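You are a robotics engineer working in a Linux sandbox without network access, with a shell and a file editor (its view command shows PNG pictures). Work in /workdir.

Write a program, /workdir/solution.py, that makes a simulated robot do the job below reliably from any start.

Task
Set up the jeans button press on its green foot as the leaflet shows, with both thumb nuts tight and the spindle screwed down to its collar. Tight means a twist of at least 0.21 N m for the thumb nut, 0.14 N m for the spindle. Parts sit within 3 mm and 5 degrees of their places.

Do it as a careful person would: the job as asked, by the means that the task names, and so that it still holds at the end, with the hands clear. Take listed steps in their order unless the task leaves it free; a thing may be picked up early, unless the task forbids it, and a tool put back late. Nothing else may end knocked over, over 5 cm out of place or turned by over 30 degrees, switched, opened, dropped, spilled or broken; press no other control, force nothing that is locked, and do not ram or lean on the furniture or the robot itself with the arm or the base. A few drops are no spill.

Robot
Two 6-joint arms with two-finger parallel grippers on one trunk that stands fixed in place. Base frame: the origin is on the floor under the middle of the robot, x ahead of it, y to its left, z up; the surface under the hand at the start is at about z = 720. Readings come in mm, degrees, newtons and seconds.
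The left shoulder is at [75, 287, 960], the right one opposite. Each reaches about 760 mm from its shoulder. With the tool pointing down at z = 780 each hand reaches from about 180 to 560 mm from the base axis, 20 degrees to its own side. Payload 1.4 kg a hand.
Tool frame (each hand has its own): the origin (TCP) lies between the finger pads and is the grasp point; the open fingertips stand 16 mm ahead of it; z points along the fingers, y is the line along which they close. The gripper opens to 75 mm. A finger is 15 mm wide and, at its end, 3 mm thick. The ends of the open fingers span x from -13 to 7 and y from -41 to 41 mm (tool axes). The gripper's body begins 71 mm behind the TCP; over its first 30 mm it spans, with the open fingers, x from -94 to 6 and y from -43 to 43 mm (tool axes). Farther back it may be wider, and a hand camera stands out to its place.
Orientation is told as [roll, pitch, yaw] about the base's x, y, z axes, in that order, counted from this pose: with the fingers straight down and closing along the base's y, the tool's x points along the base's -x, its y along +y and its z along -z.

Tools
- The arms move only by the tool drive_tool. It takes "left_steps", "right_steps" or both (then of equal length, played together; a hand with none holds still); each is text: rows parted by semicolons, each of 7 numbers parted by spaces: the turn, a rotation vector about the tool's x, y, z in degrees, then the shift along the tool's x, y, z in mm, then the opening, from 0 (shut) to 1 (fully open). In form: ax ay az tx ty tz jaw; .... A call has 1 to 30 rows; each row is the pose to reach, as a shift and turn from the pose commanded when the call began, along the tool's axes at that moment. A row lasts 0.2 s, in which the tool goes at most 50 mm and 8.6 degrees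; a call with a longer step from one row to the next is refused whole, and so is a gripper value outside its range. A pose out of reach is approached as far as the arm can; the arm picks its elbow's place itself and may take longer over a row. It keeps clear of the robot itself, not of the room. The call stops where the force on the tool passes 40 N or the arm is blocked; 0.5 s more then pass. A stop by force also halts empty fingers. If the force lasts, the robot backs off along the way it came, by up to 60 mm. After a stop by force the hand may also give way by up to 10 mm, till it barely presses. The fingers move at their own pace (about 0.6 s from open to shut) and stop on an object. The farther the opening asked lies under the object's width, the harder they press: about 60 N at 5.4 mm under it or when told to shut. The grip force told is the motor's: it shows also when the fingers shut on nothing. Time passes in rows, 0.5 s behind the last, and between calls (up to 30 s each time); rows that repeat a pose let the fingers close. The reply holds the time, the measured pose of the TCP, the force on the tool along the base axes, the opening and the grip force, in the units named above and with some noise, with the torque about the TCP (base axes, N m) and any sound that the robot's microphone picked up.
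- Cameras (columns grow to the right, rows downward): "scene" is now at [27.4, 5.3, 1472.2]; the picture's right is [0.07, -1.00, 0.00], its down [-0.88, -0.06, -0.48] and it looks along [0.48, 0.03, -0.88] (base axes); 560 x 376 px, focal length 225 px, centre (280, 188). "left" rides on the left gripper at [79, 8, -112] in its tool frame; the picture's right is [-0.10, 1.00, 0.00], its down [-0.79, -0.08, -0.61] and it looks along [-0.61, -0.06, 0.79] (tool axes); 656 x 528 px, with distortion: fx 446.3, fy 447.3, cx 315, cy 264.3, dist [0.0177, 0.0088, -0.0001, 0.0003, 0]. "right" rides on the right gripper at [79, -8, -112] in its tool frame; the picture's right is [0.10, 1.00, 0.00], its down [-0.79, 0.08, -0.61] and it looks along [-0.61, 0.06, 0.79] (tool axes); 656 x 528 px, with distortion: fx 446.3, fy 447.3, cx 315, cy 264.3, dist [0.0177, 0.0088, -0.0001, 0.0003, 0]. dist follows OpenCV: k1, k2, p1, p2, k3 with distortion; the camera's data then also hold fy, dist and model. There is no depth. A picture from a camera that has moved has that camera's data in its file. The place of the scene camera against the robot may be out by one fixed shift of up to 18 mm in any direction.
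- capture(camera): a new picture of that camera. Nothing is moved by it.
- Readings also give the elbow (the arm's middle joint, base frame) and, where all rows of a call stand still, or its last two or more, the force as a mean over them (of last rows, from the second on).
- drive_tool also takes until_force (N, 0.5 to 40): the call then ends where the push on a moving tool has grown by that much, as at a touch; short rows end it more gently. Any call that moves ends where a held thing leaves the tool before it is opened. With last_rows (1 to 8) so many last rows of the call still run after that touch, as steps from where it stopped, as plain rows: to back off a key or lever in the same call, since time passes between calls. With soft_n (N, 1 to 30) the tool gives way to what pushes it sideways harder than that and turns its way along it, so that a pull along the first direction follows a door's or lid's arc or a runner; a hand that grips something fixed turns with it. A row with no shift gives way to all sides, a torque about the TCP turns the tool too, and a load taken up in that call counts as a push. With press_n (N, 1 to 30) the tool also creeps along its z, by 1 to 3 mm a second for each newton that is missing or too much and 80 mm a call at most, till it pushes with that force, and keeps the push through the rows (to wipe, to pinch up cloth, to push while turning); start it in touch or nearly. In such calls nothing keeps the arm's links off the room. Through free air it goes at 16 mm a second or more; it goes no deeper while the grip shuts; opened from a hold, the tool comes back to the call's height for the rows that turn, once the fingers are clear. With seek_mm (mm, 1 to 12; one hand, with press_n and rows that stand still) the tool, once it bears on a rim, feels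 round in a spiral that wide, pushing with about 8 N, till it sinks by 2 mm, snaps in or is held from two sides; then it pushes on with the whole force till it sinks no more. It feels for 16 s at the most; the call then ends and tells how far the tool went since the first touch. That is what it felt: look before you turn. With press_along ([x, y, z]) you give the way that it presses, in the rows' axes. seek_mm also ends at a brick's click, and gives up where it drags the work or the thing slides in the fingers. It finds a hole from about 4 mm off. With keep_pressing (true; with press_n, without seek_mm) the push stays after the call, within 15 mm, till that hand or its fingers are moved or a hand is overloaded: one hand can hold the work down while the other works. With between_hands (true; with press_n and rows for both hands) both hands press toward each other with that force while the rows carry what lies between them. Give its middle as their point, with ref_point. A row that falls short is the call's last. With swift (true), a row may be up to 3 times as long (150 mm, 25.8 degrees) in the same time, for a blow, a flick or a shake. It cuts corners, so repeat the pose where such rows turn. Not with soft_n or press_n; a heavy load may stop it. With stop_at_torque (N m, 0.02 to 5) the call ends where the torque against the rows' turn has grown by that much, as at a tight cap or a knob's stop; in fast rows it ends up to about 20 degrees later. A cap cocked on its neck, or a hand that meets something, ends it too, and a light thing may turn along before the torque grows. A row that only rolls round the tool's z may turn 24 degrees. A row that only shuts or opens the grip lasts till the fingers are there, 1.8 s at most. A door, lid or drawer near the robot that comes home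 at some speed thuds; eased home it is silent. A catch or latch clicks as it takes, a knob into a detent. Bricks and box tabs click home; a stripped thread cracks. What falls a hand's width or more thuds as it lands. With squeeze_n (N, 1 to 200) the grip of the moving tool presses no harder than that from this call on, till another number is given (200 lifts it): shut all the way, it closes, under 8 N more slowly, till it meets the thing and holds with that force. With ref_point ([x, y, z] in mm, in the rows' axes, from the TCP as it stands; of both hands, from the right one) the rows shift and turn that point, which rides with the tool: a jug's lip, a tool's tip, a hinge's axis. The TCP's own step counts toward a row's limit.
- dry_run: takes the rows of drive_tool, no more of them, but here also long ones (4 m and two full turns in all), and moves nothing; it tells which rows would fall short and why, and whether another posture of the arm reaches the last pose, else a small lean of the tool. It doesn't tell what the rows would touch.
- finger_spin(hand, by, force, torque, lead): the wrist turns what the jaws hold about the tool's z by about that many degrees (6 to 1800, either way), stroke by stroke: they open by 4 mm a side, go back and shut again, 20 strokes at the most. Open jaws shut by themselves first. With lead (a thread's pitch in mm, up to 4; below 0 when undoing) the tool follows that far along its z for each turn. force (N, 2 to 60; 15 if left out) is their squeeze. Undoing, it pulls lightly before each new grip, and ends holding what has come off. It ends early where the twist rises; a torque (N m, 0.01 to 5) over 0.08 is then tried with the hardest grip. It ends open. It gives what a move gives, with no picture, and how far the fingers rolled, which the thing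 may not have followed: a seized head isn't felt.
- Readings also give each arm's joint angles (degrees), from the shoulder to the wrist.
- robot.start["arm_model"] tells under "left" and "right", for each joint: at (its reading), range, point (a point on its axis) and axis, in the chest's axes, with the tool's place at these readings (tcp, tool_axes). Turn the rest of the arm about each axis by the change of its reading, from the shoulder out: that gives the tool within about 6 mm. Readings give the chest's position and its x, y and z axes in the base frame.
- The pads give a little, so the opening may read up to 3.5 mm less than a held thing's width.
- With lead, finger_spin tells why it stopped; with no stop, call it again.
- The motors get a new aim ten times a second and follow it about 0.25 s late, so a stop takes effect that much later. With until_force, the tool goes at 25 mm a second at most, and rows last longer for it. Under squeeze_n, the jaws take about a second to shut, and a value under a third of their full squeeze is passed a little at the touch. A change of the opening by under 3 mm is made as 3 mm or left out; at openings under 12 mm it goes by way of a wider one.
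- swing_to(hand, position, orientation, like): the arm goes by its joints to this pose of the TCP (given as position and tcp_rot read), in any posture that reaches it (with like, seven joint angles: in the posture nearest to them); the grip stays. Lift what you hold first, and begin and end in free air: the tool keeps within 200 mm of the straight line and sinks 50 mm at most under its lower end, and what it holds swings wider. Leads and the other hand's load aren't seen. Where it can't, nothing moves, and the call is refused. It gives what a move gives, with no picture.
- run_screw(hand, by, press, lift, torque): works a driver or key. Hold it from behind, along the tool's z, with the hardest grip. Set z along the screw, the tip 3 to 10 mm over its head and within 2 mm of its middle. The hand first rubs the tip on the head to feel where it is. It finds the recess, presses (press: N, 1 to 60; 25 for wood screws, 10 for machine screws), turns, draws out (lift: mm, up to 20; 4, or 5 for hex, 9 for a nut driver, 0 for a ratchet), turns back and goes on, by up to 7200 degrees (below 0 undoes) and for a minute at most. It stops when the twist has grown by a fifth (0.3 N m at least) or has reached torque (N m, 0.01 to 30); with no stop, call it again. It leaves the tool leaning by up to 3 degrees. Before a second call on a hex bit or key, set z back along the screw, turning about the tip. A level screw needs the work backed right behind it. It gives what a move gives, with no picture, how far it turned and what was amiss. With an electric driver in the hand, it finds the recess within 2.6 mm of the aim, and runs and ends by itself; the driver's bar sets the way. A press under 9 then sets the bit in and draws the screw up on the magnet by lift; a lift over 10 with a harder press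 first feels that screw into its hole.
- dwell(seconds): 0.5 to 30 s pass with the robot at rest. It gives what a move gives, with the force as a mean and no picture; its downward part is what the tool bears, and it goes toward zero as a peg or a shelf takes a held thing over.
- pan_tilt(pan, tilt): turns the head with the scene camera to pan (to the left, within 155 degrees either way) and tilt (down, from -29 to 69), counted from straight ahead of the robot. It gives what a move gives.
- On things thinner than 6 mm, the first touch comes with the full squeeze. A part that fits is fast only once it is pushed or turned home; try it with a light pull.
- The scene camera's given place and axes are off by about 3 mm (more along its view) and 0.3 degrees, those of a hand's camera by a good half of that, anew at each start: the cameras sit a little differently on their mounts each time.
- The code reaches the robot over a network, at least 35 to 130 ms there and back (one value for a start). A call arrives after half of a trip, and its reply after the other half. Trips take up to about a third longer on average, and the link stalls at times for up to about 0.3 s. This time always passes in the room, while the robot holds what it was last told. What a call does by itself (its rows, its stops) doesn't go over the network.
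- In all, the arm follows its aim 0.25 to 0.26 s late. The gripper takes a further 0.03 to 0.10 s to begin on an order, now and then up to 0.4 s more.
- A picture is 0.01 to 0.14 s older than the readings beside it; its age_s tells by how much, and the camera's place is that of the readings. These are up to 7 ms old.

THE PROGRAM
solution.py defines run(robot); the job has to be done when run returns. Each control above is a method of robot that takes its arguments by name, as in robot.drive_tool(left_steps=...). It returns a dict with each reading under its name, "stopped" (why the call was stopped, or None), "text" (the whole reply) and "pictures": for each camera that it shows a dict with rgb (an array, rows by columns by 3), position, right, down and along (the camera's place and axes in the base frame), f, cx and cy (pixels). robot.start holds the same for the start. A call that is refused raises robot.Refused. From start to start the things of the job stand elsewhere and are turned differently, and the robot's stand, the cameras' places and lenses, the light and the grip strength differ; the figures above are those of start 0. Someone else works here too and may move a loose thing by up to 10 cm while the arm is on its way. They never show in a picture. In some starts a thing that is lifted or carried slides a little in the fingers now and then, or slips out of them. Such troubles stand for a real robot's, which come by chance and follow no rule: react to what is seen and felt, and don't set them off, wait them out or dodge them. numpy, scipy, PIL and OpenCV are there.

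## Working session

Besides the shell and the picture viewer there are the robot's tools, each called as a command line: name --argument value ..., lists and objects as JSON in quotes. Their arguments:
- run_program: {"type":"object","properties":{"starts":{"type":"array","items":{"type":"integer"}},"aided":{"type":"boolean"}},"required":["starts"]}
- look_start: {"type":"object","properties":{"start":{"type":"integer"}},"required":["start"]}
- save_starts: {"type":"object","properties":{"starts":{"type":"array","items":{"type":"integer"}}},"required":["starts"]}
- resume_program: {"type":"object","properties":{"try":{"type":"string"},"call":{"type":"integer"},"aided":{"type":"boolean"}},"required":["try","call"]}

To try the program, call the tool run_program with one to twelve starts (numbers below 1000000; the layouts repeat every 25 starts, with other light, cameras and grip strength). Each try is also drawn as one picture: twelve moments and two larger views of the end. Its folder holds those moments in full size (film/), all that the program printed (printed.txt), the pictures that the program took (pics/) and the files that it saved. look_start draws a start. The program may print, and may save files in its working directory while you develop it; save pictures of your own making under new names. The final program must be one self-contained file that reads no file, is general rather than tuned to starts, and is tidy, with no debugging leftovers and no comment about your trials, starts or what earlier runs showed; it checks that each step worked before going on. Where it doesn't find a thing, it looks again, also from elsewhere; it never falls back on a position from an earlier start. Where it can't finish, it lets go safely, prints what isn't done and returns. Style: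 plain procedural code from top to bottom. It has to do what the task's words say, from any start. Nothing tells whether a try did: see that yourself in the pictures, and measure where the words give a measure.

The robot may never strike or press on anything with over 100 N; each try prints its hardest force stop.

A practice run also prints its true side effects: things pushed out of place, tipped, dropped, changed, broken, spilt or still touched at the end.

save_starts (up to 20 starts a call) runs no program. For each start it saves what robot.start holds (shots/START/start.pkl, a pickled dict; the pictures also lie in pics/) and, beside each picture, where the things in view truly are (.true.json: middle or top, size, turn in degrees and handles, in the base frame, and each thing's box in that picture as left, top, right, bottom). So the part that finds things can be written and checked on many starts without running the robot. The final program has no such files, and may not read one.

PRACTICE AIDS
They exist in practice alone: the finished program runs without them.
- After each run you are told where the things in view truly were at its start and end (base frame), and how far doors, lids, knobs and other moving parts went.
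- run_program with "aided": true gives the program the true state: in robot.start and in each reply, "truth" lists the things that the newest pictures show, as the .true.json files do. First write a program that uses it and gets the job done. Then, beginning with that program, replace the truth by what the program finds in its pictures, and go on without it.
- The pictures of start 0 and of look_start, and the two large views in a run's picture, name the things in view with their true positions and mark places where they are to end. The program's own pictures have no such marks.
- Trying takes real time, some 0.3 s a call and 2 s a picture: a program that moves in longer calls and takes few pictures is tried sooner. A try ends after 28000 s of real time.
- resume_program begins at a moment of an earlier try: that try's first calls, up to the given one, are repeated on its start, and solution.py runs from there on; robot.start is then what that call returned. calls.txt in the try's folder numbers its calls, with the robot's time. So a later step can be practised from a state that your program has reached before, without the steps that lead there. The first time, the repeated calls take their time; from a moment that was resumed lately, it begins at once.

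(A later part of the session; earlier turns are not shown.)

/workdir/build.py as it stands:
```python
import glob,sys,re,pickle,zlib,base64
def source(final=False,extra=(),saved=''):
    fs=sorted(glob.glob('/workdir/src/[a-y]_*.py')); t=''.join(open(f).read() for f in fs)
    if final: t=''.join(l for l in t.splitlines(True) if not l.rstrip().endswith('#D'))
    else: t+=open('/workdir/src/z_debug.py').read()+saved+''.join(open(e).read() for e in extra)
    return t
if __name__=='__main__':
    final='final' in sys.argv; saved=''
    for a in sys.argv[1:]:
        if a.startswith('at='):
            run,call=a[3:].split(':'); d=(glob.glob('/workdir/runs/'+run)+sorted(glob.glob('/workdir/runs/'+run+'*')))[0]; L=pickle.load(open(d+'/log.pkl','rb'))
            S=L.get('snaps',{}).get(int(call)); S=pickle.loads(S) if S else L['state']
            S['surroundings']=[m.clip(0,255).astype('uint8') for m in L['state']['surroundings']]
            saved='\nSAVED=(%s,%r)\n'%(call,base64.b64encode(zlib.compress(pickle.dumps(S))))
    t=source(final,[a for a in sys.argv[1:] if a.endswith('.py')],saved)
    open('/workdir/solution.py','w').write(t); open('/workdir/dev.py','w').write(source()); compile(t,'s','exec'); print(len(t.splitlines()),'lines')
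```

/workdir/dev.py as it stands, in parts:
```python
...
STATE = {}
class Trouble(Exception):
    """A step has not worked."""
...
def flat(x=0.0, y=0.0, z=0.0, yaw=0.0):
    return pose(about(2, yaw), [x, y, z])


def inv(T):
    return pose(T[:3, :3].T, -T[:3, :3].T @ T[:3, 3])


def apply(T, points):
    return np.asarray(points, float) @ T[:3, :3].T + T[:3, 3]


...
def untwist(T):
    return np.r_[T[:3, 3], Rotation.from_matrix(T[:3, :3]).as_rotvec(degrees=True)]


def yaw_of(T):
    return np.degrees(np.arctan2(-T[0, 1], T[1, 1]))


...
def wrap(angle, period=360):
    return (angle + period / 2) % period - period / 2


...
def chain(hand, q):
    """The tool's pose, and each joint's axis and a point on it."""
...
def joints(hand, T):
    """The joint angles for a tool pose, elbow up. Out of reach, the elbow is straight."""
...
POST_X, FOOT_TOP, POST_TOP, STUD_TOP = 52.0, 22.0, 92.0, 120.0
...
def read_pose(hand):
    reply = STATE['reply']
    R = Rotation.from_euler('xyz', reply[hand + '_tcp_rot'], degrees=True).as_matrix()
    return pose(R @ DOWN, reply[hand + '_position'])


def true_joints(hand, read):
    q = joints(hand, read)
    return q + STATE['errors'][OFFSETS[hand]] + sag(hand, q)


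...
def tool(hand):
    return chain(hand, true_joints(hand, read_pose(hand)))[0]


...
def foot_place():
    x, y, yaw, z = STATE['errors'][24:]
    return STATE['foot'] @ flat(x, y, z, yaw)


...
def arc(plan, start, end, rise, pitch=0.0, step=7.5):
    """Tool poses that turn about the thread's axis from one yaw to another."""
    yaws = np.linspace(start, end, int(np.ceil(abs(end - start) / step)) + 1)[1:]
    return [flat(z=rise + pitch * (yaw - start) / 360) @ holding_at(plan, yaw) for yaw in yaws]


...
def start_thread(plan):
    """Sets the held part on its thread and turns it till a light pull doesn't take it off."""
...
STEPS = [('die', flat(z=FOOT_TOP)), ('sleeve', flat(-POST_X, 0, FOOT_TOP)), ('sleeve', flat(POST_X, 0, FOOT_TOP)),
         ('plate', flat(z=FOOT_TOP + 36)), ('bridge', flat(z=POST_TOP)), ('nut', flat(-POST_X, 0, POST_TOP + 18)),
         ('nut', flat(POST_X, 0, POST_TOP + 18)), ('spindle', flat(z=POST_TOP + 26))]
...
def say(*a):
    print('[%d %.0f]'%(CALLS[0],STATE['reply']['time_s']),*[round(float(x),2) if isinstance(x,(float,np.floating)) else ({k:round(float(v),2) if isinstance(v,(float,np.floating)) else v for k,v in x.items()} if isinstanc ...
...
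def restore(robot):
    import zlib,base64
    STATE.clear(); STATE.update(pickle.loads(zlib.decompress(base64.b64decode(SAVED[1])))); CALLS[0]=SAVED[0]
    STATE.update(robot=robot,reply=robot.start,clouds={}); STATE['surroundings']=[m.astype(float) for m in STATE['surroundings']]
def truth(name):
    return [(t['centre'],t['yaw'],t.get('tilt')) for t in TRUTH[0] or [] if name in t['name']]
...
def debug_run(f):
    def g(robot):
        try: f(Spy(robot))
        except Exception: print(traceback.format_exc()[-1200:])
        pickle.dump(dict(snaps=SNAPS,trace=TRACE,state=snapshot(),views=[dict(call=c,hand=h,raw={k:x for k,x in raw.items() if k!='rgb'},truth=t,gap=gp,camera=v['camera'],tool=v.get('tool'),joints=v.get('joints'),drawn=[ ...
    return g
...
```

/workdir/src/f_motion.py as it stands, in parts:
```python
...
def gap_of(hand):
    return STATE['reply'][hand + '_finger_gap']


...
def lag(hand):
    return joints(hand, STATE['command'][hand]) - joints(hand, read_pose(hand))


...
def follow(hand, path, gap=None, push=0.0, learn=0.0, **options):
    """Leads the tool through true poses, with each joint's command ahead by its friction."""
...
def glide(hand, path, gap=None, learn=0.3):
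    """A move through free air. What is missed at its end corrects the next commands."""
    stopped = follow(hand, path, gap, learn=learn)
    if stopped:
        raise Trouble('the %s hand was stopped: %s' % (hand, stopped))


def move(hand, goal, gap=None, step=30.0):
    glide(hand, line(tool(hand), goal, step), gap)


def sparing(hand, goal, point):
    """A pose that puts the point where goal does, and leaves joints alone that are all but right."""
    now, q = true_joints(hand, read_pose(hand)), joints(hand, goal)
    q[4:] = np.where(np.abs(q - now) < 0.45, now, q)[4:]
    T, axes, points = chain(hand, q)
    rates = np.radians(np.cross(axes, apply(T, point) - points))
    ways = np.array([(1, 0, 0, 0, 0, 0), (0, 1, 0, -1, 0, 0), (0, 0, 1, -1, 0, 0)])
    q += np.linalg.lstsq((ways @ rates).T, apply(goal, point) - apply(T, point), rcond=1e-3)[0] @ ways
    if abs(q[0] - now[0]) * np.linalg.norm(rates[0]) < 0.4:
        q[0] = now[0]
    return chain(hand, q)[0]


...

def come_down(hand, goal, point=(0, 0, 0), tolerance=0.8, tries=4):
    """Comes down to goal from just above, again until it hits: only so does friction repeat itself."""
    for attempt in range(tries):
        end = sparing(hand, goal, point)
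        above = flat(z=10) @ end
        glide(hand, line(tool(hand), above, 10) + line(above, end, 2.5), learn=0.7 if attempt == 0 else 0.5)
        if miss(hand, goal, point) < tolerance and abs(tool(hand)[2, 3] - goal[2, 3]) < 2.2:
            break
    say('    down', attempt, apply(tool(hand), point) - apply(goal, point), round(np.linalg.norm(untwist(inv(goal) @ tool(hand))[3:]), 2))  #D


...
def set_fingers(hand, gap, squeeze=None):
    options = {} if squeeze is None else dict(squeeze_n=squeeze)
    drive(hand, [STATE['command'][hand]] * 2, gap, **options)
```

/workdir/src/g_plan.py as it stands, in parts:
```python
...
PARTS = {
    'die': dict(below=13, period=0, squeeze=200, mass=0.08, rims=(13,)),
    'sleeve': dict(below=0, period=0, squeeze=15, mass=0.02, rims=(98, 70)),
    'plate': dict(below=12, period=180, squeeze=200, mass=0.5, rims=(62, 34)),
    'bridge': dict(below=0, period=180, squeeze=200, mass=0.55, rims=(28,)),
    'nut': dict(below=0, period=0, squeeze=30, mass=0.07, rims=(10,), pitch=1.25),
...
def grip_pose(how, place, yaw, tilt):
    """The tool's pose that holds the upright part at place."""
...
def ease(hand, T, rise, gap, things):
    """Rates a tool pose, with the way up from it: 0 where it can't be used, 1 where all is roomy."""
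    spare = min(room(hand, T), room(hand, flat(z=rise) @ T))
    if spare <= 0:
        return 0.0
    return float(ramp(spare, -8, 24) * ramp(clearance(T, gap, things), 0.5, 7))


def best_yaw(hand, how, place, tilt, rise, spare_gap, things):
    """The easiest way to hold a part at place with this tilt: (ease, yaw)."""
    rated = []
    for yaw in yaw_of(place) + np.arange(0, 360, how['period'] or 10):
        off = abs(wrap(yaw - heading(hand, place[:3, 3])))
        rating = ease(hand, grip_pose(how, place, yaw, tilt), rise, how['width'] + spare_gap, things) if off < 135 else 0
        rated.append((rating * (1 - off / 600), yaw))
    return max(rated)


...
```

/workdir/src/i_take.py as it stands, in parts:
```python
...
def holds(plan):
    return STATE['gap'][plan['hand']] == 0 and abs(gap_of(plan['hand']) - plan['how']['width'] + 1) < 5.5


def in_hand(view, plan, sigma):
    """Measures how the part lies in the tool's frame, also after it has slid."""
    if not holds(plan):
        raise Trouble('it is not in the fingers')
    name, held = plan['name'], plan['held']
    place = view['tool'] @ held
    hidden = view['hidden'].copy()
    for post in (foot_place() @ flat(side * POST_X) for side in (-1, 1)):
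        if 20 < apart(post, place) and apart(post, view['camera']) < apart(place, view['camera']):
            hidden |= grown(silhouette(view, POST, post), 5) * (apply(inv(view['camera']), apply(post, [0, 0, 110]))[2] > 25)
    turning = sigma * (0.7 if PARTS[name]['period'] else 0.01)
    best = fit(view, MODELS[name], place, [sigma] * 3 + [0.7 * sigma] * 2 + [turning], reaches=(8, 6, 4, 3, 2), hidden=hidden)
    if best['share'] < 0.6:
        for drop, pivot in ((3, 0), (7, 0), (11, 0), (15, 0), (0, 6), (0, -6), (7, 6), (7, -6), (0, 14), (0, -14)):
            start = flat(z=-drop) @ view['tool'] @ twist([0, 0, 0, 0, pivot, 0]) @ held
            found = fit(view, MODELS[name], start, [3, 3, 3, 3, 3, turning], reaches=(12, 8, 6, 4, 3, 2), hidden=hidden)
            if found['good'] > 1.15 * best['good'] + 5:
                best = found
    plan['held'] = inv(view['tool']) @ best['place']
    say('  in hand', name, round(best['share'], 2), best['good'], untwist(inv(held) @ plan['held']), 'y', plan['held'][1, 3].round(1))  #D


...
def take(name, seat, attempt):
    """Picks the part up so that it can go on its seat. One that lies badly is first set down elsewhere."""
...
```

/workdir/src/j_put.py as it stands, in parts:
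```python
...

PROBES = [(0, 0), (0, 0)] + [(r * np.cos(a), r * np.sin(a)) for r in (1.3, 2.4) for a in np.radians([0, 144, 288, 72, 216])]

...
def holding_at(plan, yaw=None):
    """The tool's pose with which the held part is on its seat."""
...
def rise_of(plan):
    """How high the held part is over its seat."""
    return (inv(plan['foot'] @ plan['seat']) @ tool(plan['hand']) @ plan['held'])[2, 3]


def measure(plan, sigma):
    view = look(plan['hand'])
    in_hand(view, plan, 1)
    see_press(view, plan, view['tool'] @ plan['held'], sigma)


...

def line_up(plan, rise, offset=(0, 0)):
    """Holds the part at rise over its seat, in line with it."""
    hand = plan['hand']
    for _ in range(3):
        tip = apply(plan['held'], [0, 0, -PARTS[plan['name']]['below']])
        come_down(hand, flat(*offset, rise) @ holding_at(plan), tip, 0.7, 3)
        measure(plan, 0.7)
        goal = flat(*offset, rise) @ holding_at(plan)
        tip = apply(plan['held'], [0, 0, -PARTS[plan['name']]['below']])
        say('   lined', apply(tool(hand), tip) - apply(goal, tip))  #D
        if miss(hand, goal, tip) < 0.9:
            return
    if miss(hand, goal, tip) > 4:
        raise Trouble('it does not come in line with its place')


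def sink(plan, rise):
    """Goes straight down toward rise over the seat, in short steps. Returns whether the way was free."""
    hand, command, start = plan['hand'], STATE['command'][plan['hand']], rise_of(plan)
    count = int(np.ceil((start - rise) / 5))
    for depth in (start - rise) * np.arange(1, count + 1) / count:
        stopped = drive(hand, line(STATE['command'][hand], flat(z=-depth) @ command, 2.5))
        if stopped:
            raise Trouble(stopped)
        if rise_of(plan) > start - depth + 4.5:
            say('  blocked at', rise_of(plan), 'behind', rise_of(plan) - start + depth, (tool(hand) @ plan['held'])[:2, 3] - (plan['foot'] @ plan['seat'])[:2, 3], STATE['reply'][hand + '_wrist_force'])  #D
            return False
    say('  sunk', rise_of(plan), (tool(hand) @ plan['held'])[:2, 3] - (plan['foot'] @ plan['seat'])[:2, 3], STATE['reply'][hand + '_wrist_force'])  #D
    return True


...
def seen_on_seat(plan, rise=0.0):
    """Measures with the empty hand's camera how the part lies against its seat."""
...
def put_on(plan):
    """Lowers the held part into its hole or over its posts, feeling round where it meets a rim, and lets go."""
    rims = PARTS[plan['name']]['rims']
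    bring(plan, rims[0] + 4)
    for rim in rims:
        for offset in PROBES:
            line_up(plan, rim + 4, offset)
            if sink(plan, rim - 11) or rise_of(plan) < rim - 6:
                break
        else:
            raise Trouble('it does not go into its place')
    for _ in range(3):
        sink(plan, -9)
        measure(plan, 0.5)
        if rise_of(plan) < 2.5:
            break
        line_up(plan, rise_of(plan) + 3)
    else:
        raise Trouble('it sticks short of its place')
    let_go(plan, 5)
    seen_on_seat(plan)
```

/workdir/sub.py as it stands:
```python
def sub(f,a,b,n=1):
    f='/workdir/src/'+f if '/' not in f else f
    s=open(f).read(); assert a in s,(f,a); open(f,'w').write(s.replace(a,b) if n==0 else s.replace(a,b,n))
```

```bash
cd /workdir
cat > e2.py <<'E'
from sub import sub
s=open('src/f_motion.py').read()
a=s.index('def sparing'); b=s.index('def come_down')
s=s[:a]+'''def pose_error(T, goal, point):
    """How far a point that rides with the tool lies from its goal, and with less weight how far the tool is turned."""
    return np.r_[apply(goal, point) - apply(T, point), untwist(goal @ inv(T))[3:] * [0.15, 0.15, 0.7]]


def miss(hand, goal, point):
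    return np.linalg.norm(np.delete(pose_error(tool(hand), goal, point), 2))


def sparing(hand, goal, point):
    """A pose that puts the point where goal does, but leaves alone the joints with play where they are nearly right."""
    now, q = true_joints(hand, read_pose(hand)), joints(hand, goal)
    free = np.ones(6, bool)
    for joint, near in ((0, 0.3), (4, 0.15), (5, 0.3)):
        if abs(q[joint] - now[joint]) < near:
            q[joint], free[joint] = now[joint], False
            T, axes, points = chain(hand, q)
            rates = np.c_[np.radians(np.cross(axes, apply(T, point) - points)), axes * [0.15, 0.15, 0.7]]
            q[free] += np.linalg.lstsq(rates[free].T, pose_error(T, goal, point), rcond=1e-3)[0]
    return chain(hand, q)[0]


'''+s[b:]
open('src/f_motion.py','w').write(s)
sub('g_plan.py','''def best_yaw(hand, how, place, tilt, rise, spare_gap, things):''','''def behind_post(hand, T, place):
    """Whether a post hides a part at place from the hand's camera."""
    ray = apply(inv(foot_place()), np.linspace(place[:3, 3], apply(T, STATE['mount'][hand][:3, 3]), 20))
    ray = ray[(ray[:, 2] < STUD_TOP) & (np.hypot(*(ray - ray[0])[:, :2].T) > 25)]
    return bool((np.hypot(np.abs(ray[:, 0]) - POST_X, ray[:, 1]) < 17).any())


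def best_yaw(hand, how, place, tilt, rise, spare_gap, things):''')
sub('g_plan.py','''        rating = ease(hand, grip_pose(how, place, yaw, tilt), rise, how['width'] + spare_gap, things) if off < 135 else 0
''','''        T = grip_pose(how, place, yaw, tilt)
        rating = ease(hand, T, rise, how['width'] + spare_gap, things) if off < 135 else 0
        if rating and not how['period'] and behind_post(hand, T, place):
            rating *= 0.3
''')
sub('i_take.py','''    return STATE['gap'][plan['hand']] == 0 and abs(gap_of(plan['hand']) - plan['how']['width'] + 1) < 5.5
''','''    hand = plan['hand']
    return STATE['reply'][hand + '_gripper_force'] > 2 and abs(gap_of(hand) - plan['how']['width'] + 1) < 5.5
''')
sub('i_take.py',"if found['good'] > 1.15 * best['good'] + 5:","if found['good'] > max(1.15 * best['good'] + 5, 25):")
sub('j_put.py','''PROBES = [(0, 0), (0, 0)] + [(r * np.cos(a), r * np.sin(a)) for r in (1.3, 2.4) for a in np.radians([0, 144, 288, 72, 216])]''',
'''PROBES = [0.42 * np.sqrt(k) * np.array([np.cos(2.4 * k), np.sin(2.4 * k)]) for k in range(36)]''')
s=open('src/j_put.py').read()
a=s.index('def line_up'); b=s.index('def sink')
s=s[:a]+'''def line_up(plan, rise, offset=(0, 0), looks=3):
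    """Holds the part at rise over its seat, in line with it."""
    hand = plan['hand']
    for _ in range(max(looks, 1)):
        tip = apply(plan['held'], [0, 0, -PARTS[plan['name']]['below']])
        come_down(hand, flat(*offset, rise) @ holding_at(plan), tip, 0.8, 2)
        if looks:
            measure(plan, 0.7)
        off = miss(hand, flat(*offset, rise) @ holding_at(plan), tip)
        say('   lined', pose_error(tool(hand), flat(*offset, rise) @ holding_at(plan), tip))  #D
        if off < 1.1:
            return
    if off > 5:
        raise Trouble('it does not come in line with its place')


'''+s[b:]
s=s.replace('''        for offset in PROBES:
            line_up(plan, rim + 4, offset)
''','''        for count, offset in enumerate(PROBES):
            line_up(plan, rim + 4, offset, 2 if count % 4 == 0 else 0)
''')
s=s.replace('''        if stopped:
            raise Trouble(stopped)
        if rise_of''','''        if stopped or not holds(plan):
            raise Trouble(stopped or 'it has slipped out of the fingers')
        if rise_of''')
open('src/j_put.py','w').write(s)
E
python3 e2.py
cat > x9.py <<'E'
def grab(name,seat):
    for a in range(4):
        try: return take(name,seat,a)
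        except Trouble as e:
            say('TROUBLE',e); h=STATE['plan']['hand'] if STATE['plan'] else None
            if h: STATE['load'][h]=0; set_fingers(h,50); STATE['plan']=None
def yaws(plan):
    return [(t[0],t[1]) for t in truth(plan['name']) if t[0][2]>800]
def stroke(plan,first,last,rise,sq,parts=1,see=True):
    hand,part=plan['hand'],PARTS[plan['name']]
    cur=yaw_of(tool(hand)); cur=last+wrap(cur-last)
    set_fingers(hand, plan['how']['width'] + 14)
    if see: rise = seen_on_seat(plan, rise)[0][2, 3]
    glide(hand, arc(plan, cur, first, rise))
    set_fingers(hand, 0, sq)
    ys=np.linspace(first,last,parts+1); out=[]
    for a,b in zip(ys,ys[1:]):
        st=follow(hand, arc(plan, a, b, rise+part['pitch']*(a-first)/360, part['pitch']))
        r=STATE['reply']; out.append('%.2f/%.1f'%(r[hand+'_torque'][2],lag(hand)[5]))
        if st: break
    say('  sq',sq,round(r[hand+'_gripper_force'],1),'gap',gap_of(hand),'rise %.1f'%rise_of(plan),*out)
    return rise+part['pitch']*(last-first)/360
def run(robot):
    restore(robot)
    for k,(name,seat) in enumerate(STEPS[5:7]):
        plan=grab(name,seat); hand=plan['hand']
        first,last=start_thread(plan); say('range',first,last); rise=rise_of(plan); STATE['load'][hand]=0
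        for i in range(16):
            rise=stroke(plan,first,last,rise,12,1 if rise>1.6 else 6,see=i%3==0 or rise<2)
            if abs(STATE['reply'][hand+'_torque'][2])>0.2 and rise<1: break
        for sq in ((12,18) if k==0 else (12,18,25,40,200)):
            stroke(plan,first-60,first-90,0,sq,6)
        set_fingers(hand,42); seen_on_seat(plan); move(hand,flat(z=25)@tool(hand))
        STATE['plan']=None; STATE['fitted'].append((name,seat))
    name,seat=STEPS[7]
    plan=grab(name,seat); hand=plan['hand']
    first,last=start_thread(plan); say('range',first,last); rise=rise_of(plan); STATE['load'][hand]=0
    first=last+60*((first-last)//60)
    for i in range(5): rise=stroke(plan,first,last,rise,10)
run=debug_run(run)
E
python3 build.py x9.py at=028_start0:414
```

```text
1569 lines
```

resume_program --try "028_start0" --call 414 --aided true

```text
start 0: the program ran to its end; ended at 1252 s after 418 calls; force stops 0; side effects: none; picture: runs/029_start0/film.png
truly, at the start (base frame, mm): cup die middle [437.0, -98.0, 756.0], turned -97.0 degrees; punch plate middle [431.0, 342.0, 743.0], turned -79.0 degrees; bridge middle [257.0, 10.0, 733.0], turned 108.0 degrees; spring sleeve middle [541.0, 149.0, 738.0], turned 28.0 degrees; spring sleeve middle [396.0, 216.0, 738.0], turned -64.0 degrees; thumb nut middle [375.0, -266.0, 728.0], turned -21.0 degrees; thumb nut middle [299.0, -253.0, 728.0], turned 111.0 degrees; spindle middle [426.0, -183.0, 765.0], turned -97.0 degrees; die block middle [431.0, -143.0, 738.0], turned -97.0 degrees; scrap tray middle [417.0, -425.0, 737.0], turned -90.0 degrees; plate rest middle [431.0, 342.0, 731.0], turned -79.0 degrees
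truly, at the end (base frame, mm): punch plate middle [416.0, 50.0, 779.0], turned 90.0 degrees; bridge middle [417.0, 50.0, 825.0], turned 90.0 degrees; spring sleeve middle [417.0, -2.0, 760.0], turned 8.0 degrees; thumb nut middle [417.0, -2.0, 838.0], turned -129.0 degrees; die block middle [424.0, -142.0, 738.0], turned -100.0 degrees; leaflet middle [752.0, 8.0, 853.0], turned -85.0 degrees; scrap tray middle [417.0, -425.0, 737.0], turned -90.0 degrees; clamp nut middle [407.0, -650.0, 869.0], turned -90.0 degrees; grader lid middle [407.0, -650.0, 844.0], turned -90.0 degrees; red sieve middle [407.0, -650.0, 822.0], turned -90.0 degrees; cracked sieve middle [407.0, -650.0, 801.0], turned -90.0 degrees
9 rise -0.5 0.50/-3.2 0.73/-3.7 0.71/-4.3 0.82/-4.6 0.61/-4.0 0.29/-3.0
[789 1180]   press 0.75 74 [-0.2 -0.3  0.1  0.  -0.  -0. ]
[789 1180]   seen nut 0.79 93 [ 0.3  1.3  0.3 -1.   0.3 -0. ] TRUE [([417.0, 102.0, 838.0], -135.0, 0)]
[792 1183] survey full b 0.89 [ 419. -137.] plate  0.73 [423. 348.]
[792 1183] plan {'ease': 0.63, 'name': 'spindle', 'hand': 'left', 'tilt': 35, 'yaw': -66.0, 'seat_yaw': 54.58}
[796 1191]   locate block with spindle 0.82 0.86 329 [ 422.  -138.9  720.6] [ 1.9  2.9  0.6 -0.2 -0.1  0.4]
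[799 1194]   locate block with spindle 0.88 0.76 169 [ 419.8 -140.4  720.3] [ 1.7 -2.1 -0.3 -0.1 -0.1 -0.2]
[801 1197]     down 0 [-0.4  0.1  0.5] 0.65
[802 1199]   gripped 49.0 59.3 [-0.4 -0.3 -0.3 -0.5  0.2 -0.1]
[802 1199] TROUBLE the fingers shut beside it
[804 1204] survey full b 0.76 [ 414. -137.] plate  0.73 [419. 347.]
[804 1204] plan {'ease': 0.67, 'name': 'spindle', 'hand': 'left', 'tilt': 25, 'yaw': 288.0, 'seat_yaw': 54.58}
[806 1210]    SOUND left joints allow a turn about the tool's z of: [120.0, -120.0] | heard: thud
[808 1211]   locate block with spindle 0.77 0.64 219 [ 415.5 -138.5  720.9] [-0.9 -1.3  0.9 -0.1  0.   2.7]
[811 1214]   locate block with spindle 0.74 0.42 103 [ 418.  -125.5  721. ] [13.2 -0.4  0.2  0.1  0.1  0.1]
[816 1222]     down 3 [-0.4 -0.3 -1.5] 0.83
[817 1224]   gripped 0.0 45.7 [ 1.1 -1.1  2.9  0.9 -0.2 -0.4]
[817 1224] TROUBLE the fingers shut beside it
[819 1228] survey full b 0.76 [ 414. -138.] plate  0.73 [424. 348.]
[819 1228] plan {'ease': 0.68, 'name': 'spindle', 'hand': 'left', 'tilt': 25, 'yaw': 291.0, 'seat_yaw': 54.58}
[823 1236]   locate block with spindle 0.69 0.32 75 [ 417.6 -126.1  723.1] [12.6 -1.5  3.1 -0.   0.1 -0.5]
[823 1236] TROUBLE it is not where it was seen
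[825 1240] survey full b 0.76 [ 410. -137.] plate  0.73 [423. 344.]
[825 1240] plan {'ease': 0.68, 'name': 'spindle', 'hand': 'left', 'tilt': 25, 'yaw': 291.0, 'seat_yaw': 54.58}
[829 1247]   locate block with spindle 0.76 0.65 217 [ 415.4 -138.6  720.9] [-0.9 -5.4  0.9  0.1  0.  -0.5]
[832 1252]   locate block with spindle 0.78 0.27 56 [ 412.6 -138.4  720.1] [-0.3  2.7 -0.9 -0.  -0.   2. ]
[832 1252] TROUBLE it is not where it was seen
Traceback (most recent call last):
  File "solution.py", line 1523, in g
    try: f(Spy(robot))
         ~^^^^^^^^^^^^
  File "solution.py", line 1565, in run
    plan=grab(name,seat); hand=plan['hand']
                               ~~~~^^^^^^^^
TypeError: 'NoneType' object is not subscriptable
```

```bash
cd /workdir; cut -c1-200 runs/029_start0/printed.txt | grep -v '  press' | head -120; ls runs/029_start0
```

```text
[416 526] survey nut 0.93 [ 286. -249.] nut 0.91 [ 365. -262.] full b 0.89 [ 419. -137.] plate  0.73 [423. 345.]
[416 526] plan {'ease': 0.99, 'name': 'nut', 'hand': 'right', 'tilt': 15, 'yaw': 0.0, 'seat_yaw': 141.14}
[420 532]   locate nut 0.89 0.91 107 [ 363.7 -261.9  719.8] [-1.1 -0.4 -0.2 -0.   0.   0. ]
[423 536]   locate nut 0.91 0.86 101 [ 363.4 -262.9  719.3] [-0.4 -1.  -0.5 -0.   0.  -0. ]
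[426 541]     down 1 [ 0.  -0.7 -1. ] 0.51
[427 543]   gripped 26.9 28.1 [-0.2 -1.1  1.6  0.3 -0.2  0.4]
[430 545] TROUBLE it is not in the fingers
[433 550] survey nut 0.93 [ 286. -249.] nut 0.92 [ 352. -253.] full b 0.89 [ 419. -140.] plate  0.74 [423. 348.]
[433 550] plan {'ease': 0.97, 'name': 'nut', 'hand': 'right', 'tilt': 15, 'yaw': 350.0, 'seat_yaw': 141.14}
[437 556]   locate nut 0.92 0.92 108 [ 351.1 -255.3  719.8] [-1.  -1.8 -0.2  0.   0.  -0. ]
[440 560]   locate nut 0.91 0.86 102 [ 350.4 -253.8  719.4] [-0.7  1.4 -0.3  0.   0.  -0. ]
[444 566]     down 2 [-0.7 -0.8  0.5] 0.3
[445 568]   gripped 27.0 27.0 [-0.1 -0.8  0.8  0.1 -0.2 -0.1]
[448 570]   in hand nut 0.77 61 [-0.2 -0.4 -0.4 -0.2  0.   0. ] y 0.4
[451 578]   in hand nut 0.8 63 [-0.2 -0.   0.1 -0.1 -0.1  0. ] y 0.4
[452 580]     down 0 [ 0.4 -0.1 -1.5] 0.61
[454 581]   in hand nut 0.84 66 [-0.1  0.   0.1 -0.1 -0.1  0. ] y 0.4
[454 581]    lined [-0.3  0.1  1.5 -0.1 -0.1  0.1]
[457 584]   blocked at 6.41 behind 7.02 [ 0.8 -1. ] [3.9, 2.5, 6.2]
[457 584] set rise 6.41 xy [ 0.8 -1. ] lag [ 0.1  0.7  1.5 -1.8  1.   0.7] T 0.02 F 6.2 gap 26.9 26.9
[459 591] turned rise 5.11 xy [-0.9 -0.2] lag [ 0.2  1.6  0.   0.5  0.3 -0.6] T 0.04 F 2.9 gap 26.9 26.5
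[460 592] pulled rise 7.2 xy [-1.1  0.1] lag [ 0.1 -1.6 -1.4  1.3  0.4 -0.3] T 0.05 F -6.2 gap 26.9 26.8
[463 594]   in hand nut 0.78 60 [-0.1  0.1  0.4 -0.1 -0.2  0. ] y 0.4
[463 594] range 141.14 -58.86
[466 597]   seen nut 0.82 97 [1.2 0.3 6.9 0.1 0.2 0. ] TRUE [([417.0, -2.0, 845.0], 37.0, 0)]
[471 612]   sq 12 15.3 gap 26.7 rise 7.2 0.11/-0.8
[477 630]   sq 12 15.7 gap 27.4 rise 5.1 0.10/-0.9
[483 647]   sq 12 13.7 gap 27.0 rise 4.5 0.10/-0.6
[486 650]   seen nut 0.85 100 [1.  0.3 4.4 0.2 0.1 0. ] TRUE [([417.0, -2.0, 843.0], 160.0, 0)]
[491 666]   sq 12 14.8 gap 26.9 rise 3.8 0.10/-0.8
[497 684]   sq 12 15.7 gap 27.4 rise 2.5 0.13/-0.6
[503 701]   sq 12 13.7 gap 26.9 rise 2.2 0.15/-0.6
[506 704]   seen nut 0.81 95 [ 1.   0.   2.3 -0.   0.1  0. ] TRUE [([417.0, -2.0, 841.0], -78.0, 0)]
[511 720]   sq 12 14.8 gap 27.0 rise 0.9 0.13/-0.4
[514 723]   seen nut 0.8 94 [1.1 0.3 1.7 0.  0.  0. ] TRUE [([417.0, -2.0, 840.0], 81.0, 0)]
[523 742]   sq 12 9.5 gap 27.5 rise 2.5 0.13/-0.6 0.09/-0.6 0.12/-0.8 0.07/-0.7 0.14/-0.6 0.05/-0.7
[526 745]   seen nut 0.82 97 [1.1 0.3 1.  0.2 0.3 0. ] TRUE [([417.0, -2.0, 839.0], -117.0, 0)]
[535 763]   sq 12 15.0 gap 26.7 rise -1.1 0.07/-0.6 0.09/-0.5 0.05/-0.9 0.11/-0.7 0.13/-0.6 0.09/-0.8
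[538 767]   seen nut 0.8 94 [0.9 0.3 0.3 0.1 0.2 0. ] TRUE [([417.0, -2.0, 839.0], 45.0, 0)]
[547 786]   sq 12 10.6 gap 27.5 rise -0.6 0.16/-0.7 0.12/-0.7 0.12/-0.6 0.09/-0.8 0.13/-0.8 0.24/-1.2
[550 789]   seen nut 0.79 93 [ 0.9  0.4 -0.1  0.1  0.3  0. ] TRUE [([417.0, -2.0, 838.0], -127.0, 0)]
[558 801]   sq 12 14.8 gap 27.4 rise 1.1 0.09/-1.0 0.20/-0.9 0.20/-1.9 0.34/-1.9 0.31/-1.6 0.18/-1.7
[561 803]   seen nut 0.84 99 [-1.   1.2  1.1  0.1  0.1 -0. ] TRUE [([417.0, -2.0, 838.0], -129.0, 0)]
[569 812]   sq 18 15.4 gap 27.4 rise 1.3 0.16/-1.1 0.11/-1.1 0.24/-1.2 0.34/-1.9 0.23/-1.7 0.20/-1.5
[572 814]   seen nut 0.8 94 [-0.9  1.3  1.  -0.1  0.1  0. ] TRUE [([417.0, -2.0, 838.0], -129.0, 0)]
[575 819] survey nut 0.93 [ 286. -248.] full b 0.89 [ 419. -137.] plate  0.73 [423. 345.]
[575 819] plan {'ease': 0.82, 'name': 'nut', 'hand': 'left', 'tilt': 30, 'yaw': 290.0, 'seat_yaw': 70.67}
[579 827]   locate nut 0.91 0.85 100 [ 291.7 -252.3  722.8] [ 5.8 -4.1  2.8  0.   0.   0. ]
[582 830]   locate nut 0.9 0.8 94 [ 289.8 -251.8  722.5] [-1.9  0.6 -0.3  0.   0.  -0. ]
[586 837]     down 2 [ 0.1 -1.1  1.5] 0.45
[587 839]   gripped 27.2 28.7 [ 1.1 -0.   2.2 -0.3 -0.  -0.3]
[590 841]   in hand nut 0.76 58 [ 0.5  0.5 -0.7 -0.8 -0.3  0. ] y 0.6
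[593 849]   in hand nut 0.74 56 [ 0.   0.   0.  -0.1 -0.   0. ] y 0.6
[595 852]     down 1 [1.3 0.1 1.5] 0.73
[597 854]   in hand nut 0.74 56 [ 0.  -0.  -0.  -0.1 -0.   0. ] y 0.6
[597 854]    lined [-1.2 -0.3 -1.5 -0.1  0.1 -0.3]
[599 857]     down 1 [-1.1  1.3 -3.4] 0.21
[601 858]   in hand nut 0.72 55 [-0. -0. -0. -0. -0. -0.] y 0.6
[601 858]    lined [ 1.1 -1.6  3.3 -0.  -0.   0. ]
[603 862]     down 1 [ 0.8 -1.   1.4] 0.08
[605 863]   in hand nut 0.74 56 [ 0. -0. -0.  0.  0.  0.] y 0.6
[605 863]    lined [-0.8  0.7 -1.5  0.   0.   0.1]
[609 867]   blocked at 4.77 behind 5.67 [ 0.3 -2.9] [3.0, -3.0, 6.5]
[609 867] set rise 4.77 xy [ 0.3 -2.9] lag [ 0.3  0.8  1.7 -2.   0.  -0.2] T 0.01 F 6.5 gap 27.0 28.1
[611 874] turned rise 3.3 xy [2.1 1.3] lag [ 0.1  1.7  0.   0.9  1.1 -0.7] T 0.11 F 1.9 gap 27.0 28.4
[612 875] pulled rise 5.64 xy [2.1 1.4] lag [ 0.1 -1.4 -1.3  1.4  1.1 -0.7] T 0.05 F -6.0 gap 27.0 28.6
[615 877]   in hand nut 0.87 65 [-0.1  0.3  0.4 -0.7 -0.1  0. ] y 0.6
[615 877] range 70.67 -119.33
[618 880]   seen nut 0.78 84 [ 0.7 -0.4  6.2  0.6  1.1 -0. ] TRUE [([417.0, 102.0, 845.0], 61.0, 0)]
[623 895]   sq 12 14.7 gap 27.0 rise 4.9 0.06/-0.2
[629 911]   sq 12 13.8 gap 26.9 rise 4.3 0.05/-0.9
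[635 928]   sq 12 15.9 gap 27.4 rise 2.5 0.08/-0.2
[638 930]   seen nut 0.79 93 [ 1.1 -1.2  4.4  0.7  0.8 -0. ] TRUE [([417.0, 102.0, 843.0], -148.0, 0)]
[643 946]   sq 12 16.0 gap 27.0 rise 2.3 0.07/-0.9
[649 963]   sq 12 12.3 gap 26.9 rise 2.4 0.07/-0.7
[655 979]   sq 12 8.9 gap 27.4 rise 1.9 0.04/-0.7
[658 982]   seen nut 0.79 92 [ 1.3 -1.3  2.7  0.5  0.9 -0. ] TRUE [([417.0, 102.0, 841.0], 7.0, 0)]
[663 997]   sq 12 16.9 gap 27.4 rise 2.1 0.11/-0.7
[666 1000]   seen nut 0.82 97 [ 1.2 -1.1  1.9  0.5  0.9 -0. ] TRUE [([417.0, 102.0, 840.0], 177.0, 0)]
[671 1016]   sq 12 12.2 gap 26.9 rise 0.7 0.03/-0.3
[674 1018]   seen nut 0.76 90 [ 1.6 -1.3  1.6 -0.3  0.3 -0. ] TRUE [([417.0, 102.0, 840.0], -14.0, 0)]
[683 1036]   sq 12 14.0 gap 27.0 rise 0.6 0.09/-0.3 0.10/-0.4 0.13/-0.5 0.13/-0.7 0.11/-0.6 0.05/-0.5
[686 1039]   seen nut 0.82 96 [ 1.3 -1.1  0.7  0.4  0.9 -0. ] TRUE [([417.0, 102.0, 839.0], 159.0, 0)]
[695 1057]   sq 12 8.9 gap 27.5 rise -0.6 0.08/-0.6 0.07/-0.9 0.06/-0.7 0.11/-0.7 0.07/-0.4 0.01/-0.4
[698 1059]   seen nut 0.79 92 [ 1.2 -1.1  0.   0.5  0.8 -0. ] TRUE [([417.0, 102.0, 838.0], -30.0, 0)]
[707 1078]   sq 12 11.8 gap 27.5 rise -1.3 0.09/-0.7 0.14/-0.8 0.22/-1.5 0.20/-1.3 0.22/-1.3 0.20/-1.2
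[710 1080]   seen nut 0.79 93 [ 1.3 -1.2 -0.2  0.5  0.9 -0. ] TRUE [([417.0, 102.0, 838.0], -116.0, 0)]
[719 1099]   sq 12 11.5 gap 27.5 rise -1.2 0.20/-1.5 0.17/-1.2 0.16/-1.3 0.26/-1.2 0.27/-1.3 0.14/-1.0
[722 1101]   seen nut 0.78 92 [ 1.2 -1.2 -0.3  0.5  1.  -0. ] TRUE [([417.0, 102.0, 838.0], -117.0, 0)]
[731 1120]   sq 12 12.6 gap 27.7 rise -1.9 0.16/-1.5 0.22/-1.5 0.25/-1.5 0.25/-1.1 0.19/-1.1 0.21/-1.0
[734 1122]   seen nut 0.78 91 [ 1.2 -1.  -0.3  0.3  1.  -0. ] TRUE [([417.0, 102.0, 838.0], -118.0, 0)]
[742 1134]   sq 12 11.4 gap 27.4 rise -0.6 0.18/-1.3 0.17/-1.4 0.15/-1.2 0.12/-1.0 0.16/-0.8 0.18/-1.5
[745 1136]   seen nut 0.81 96 [ 0.7  1.6  0.6 -1.1  0.2 -0. ] TRUE [([417.0, 102.0, 838.0], -118.0, 0)]
[753 1145]   sq 18 14.9 gap 27.0 rise 0.1 0.29/-1.8 0.30/-1.5 0.25/-1.5 0.17/-1.3 0.33/-1.9 0.26/-2.0
[756 1148]   seen nut 0.8 94 [ 0.5  1.3  0.4 -1.1  0.2 -0. ] TRUE [([417.0, 102.0, 838.0], -118.0, 0)]
[764 1156]   sq 25 24.0 gap 26.5 rise 0.7 0.38/-1.7 0.27/-1.8 0.25/-1.4 0.16/-0.9 0.27/-1.7 0.35/-2.6
[767 1158]   seen nut 0.81 95 [ 0.4  1.4  0.4 -0.9  0.3 -0. ] TRUE [([417.0, 102.0, 838.0], -121.0, 0)]
[775 1167]   sq 40 35.0 gap 26.4 rise 1.2 0.64/-2.8 0.51/-3.0 0.48/-2.3 0.42/-2.1 0.29/-1.4 0.22/-1.6
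[778 1169]   seen nut 0.81 96 [ 0.6  1.6  0.6 -0.8  0.2 -0. ] TRUE [([417.0, 102.0, 838.0], -126.0, 0)]
[786 1177]   sq 200 60.1 gap 26.9 rise -0.5 0.50/-3.2 0.73/-3.7 0.71/-4.3 0.82/-4.6 0.61/-4.0 0.29/-3.0
[789 1180]   seen nut 0.79 93 [ 0.3  1.3  0.3 -1.   0.3 -0. ] TRUE [([417.0, 102.0, 838.0], -135.0, 0)]
[792 1183] survey full b 0.89 [ 419. -137.] plate  0.73 [423. 348.]
[792 1183] plan {'ease': 0.63, 'name': 'spindle', 'hand': 'left', 'tilt': 35, 'yaw': -66.0, 'seat_yaw': 54.58}
[796 1191]   locate block with spindle 0.82 0.86 329 [ 422.  -138.9  720.6] [ 1.9  2.9  0.6 -0.2 -0.1  0.4]
[799 1194]   locate block with spindle 0.88 0.76 169 [ 419.8 -140.4  720.3] [ 1.7 -2.1 -0.3 -0.1 -0.1 -0.2]
[801 1197]     down 0 [-0.4  0.1  0.5] 0.65
[802 1199]   gripped 49.0 59.3 [-0.4 -0.3 -0.3 -0.5  0.2 -0.1]
[802 1199] TROUBLE the fingers shut beside it
[804 1204] survey full b 0.76 [ 414. -137.] plate  0.73 [419. 347.]
[804 1204] plan {'ease': 0.67, 'name': 'spindle', 'hand': 'left', 'tilt': 25, 'yaw': 288.0, 'seat_yaw': 54.58}
[806 1210]    SOUND left joints allow a turn about the tool's z of: [120.0, -120.0] | heard: thud
[808 1211]   locate block with spindle 0.77 0.64 219 [ 415.5 -138.5  720.9] [-0.9 -1.3  0.9 -0.1  0.   2.7]
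[811 1214]   locate block with spindle 0.74 0.42 103 [ 418.  -125.5  721. ] [13.2 -0.4  0.2  0.1  0.1  0.1]
[816 1222]     down 3 [-0.4 -0.3 -1.5] 0.83
[817 1224]   gripped 0.0 45.7 [ 1.1 -1.1  2.9  0.9 -0.2 -0.4]
[817 1224] TROUBLE the fingers shut beside it
[819 1228] survey full b 0.76 [ 414. -138.] plate  0.73 [424. 348.]
[819 1228] plan {'ease': 0.68, 'name': 'spindle', 'hand': 'left', 'tilt': 25, 'yaw': 291.0, 'seat_yaw': 54.58}
[823 1236]   locate block with spindle 0.69 0.32 75 [ 417.6 -126.1  723.1] [12.6 -1.5  3.1 -0.   0.1 -0.5]
[823 1236] TROUBLE it is not where it was seen
calls.txt
film
film.png
log.pkl
pics
printed.txt
solution.py
```

```bash
cd /workdir; python3 show.py 029 796 799 804 808 454 572
```

```text
(no output)
```

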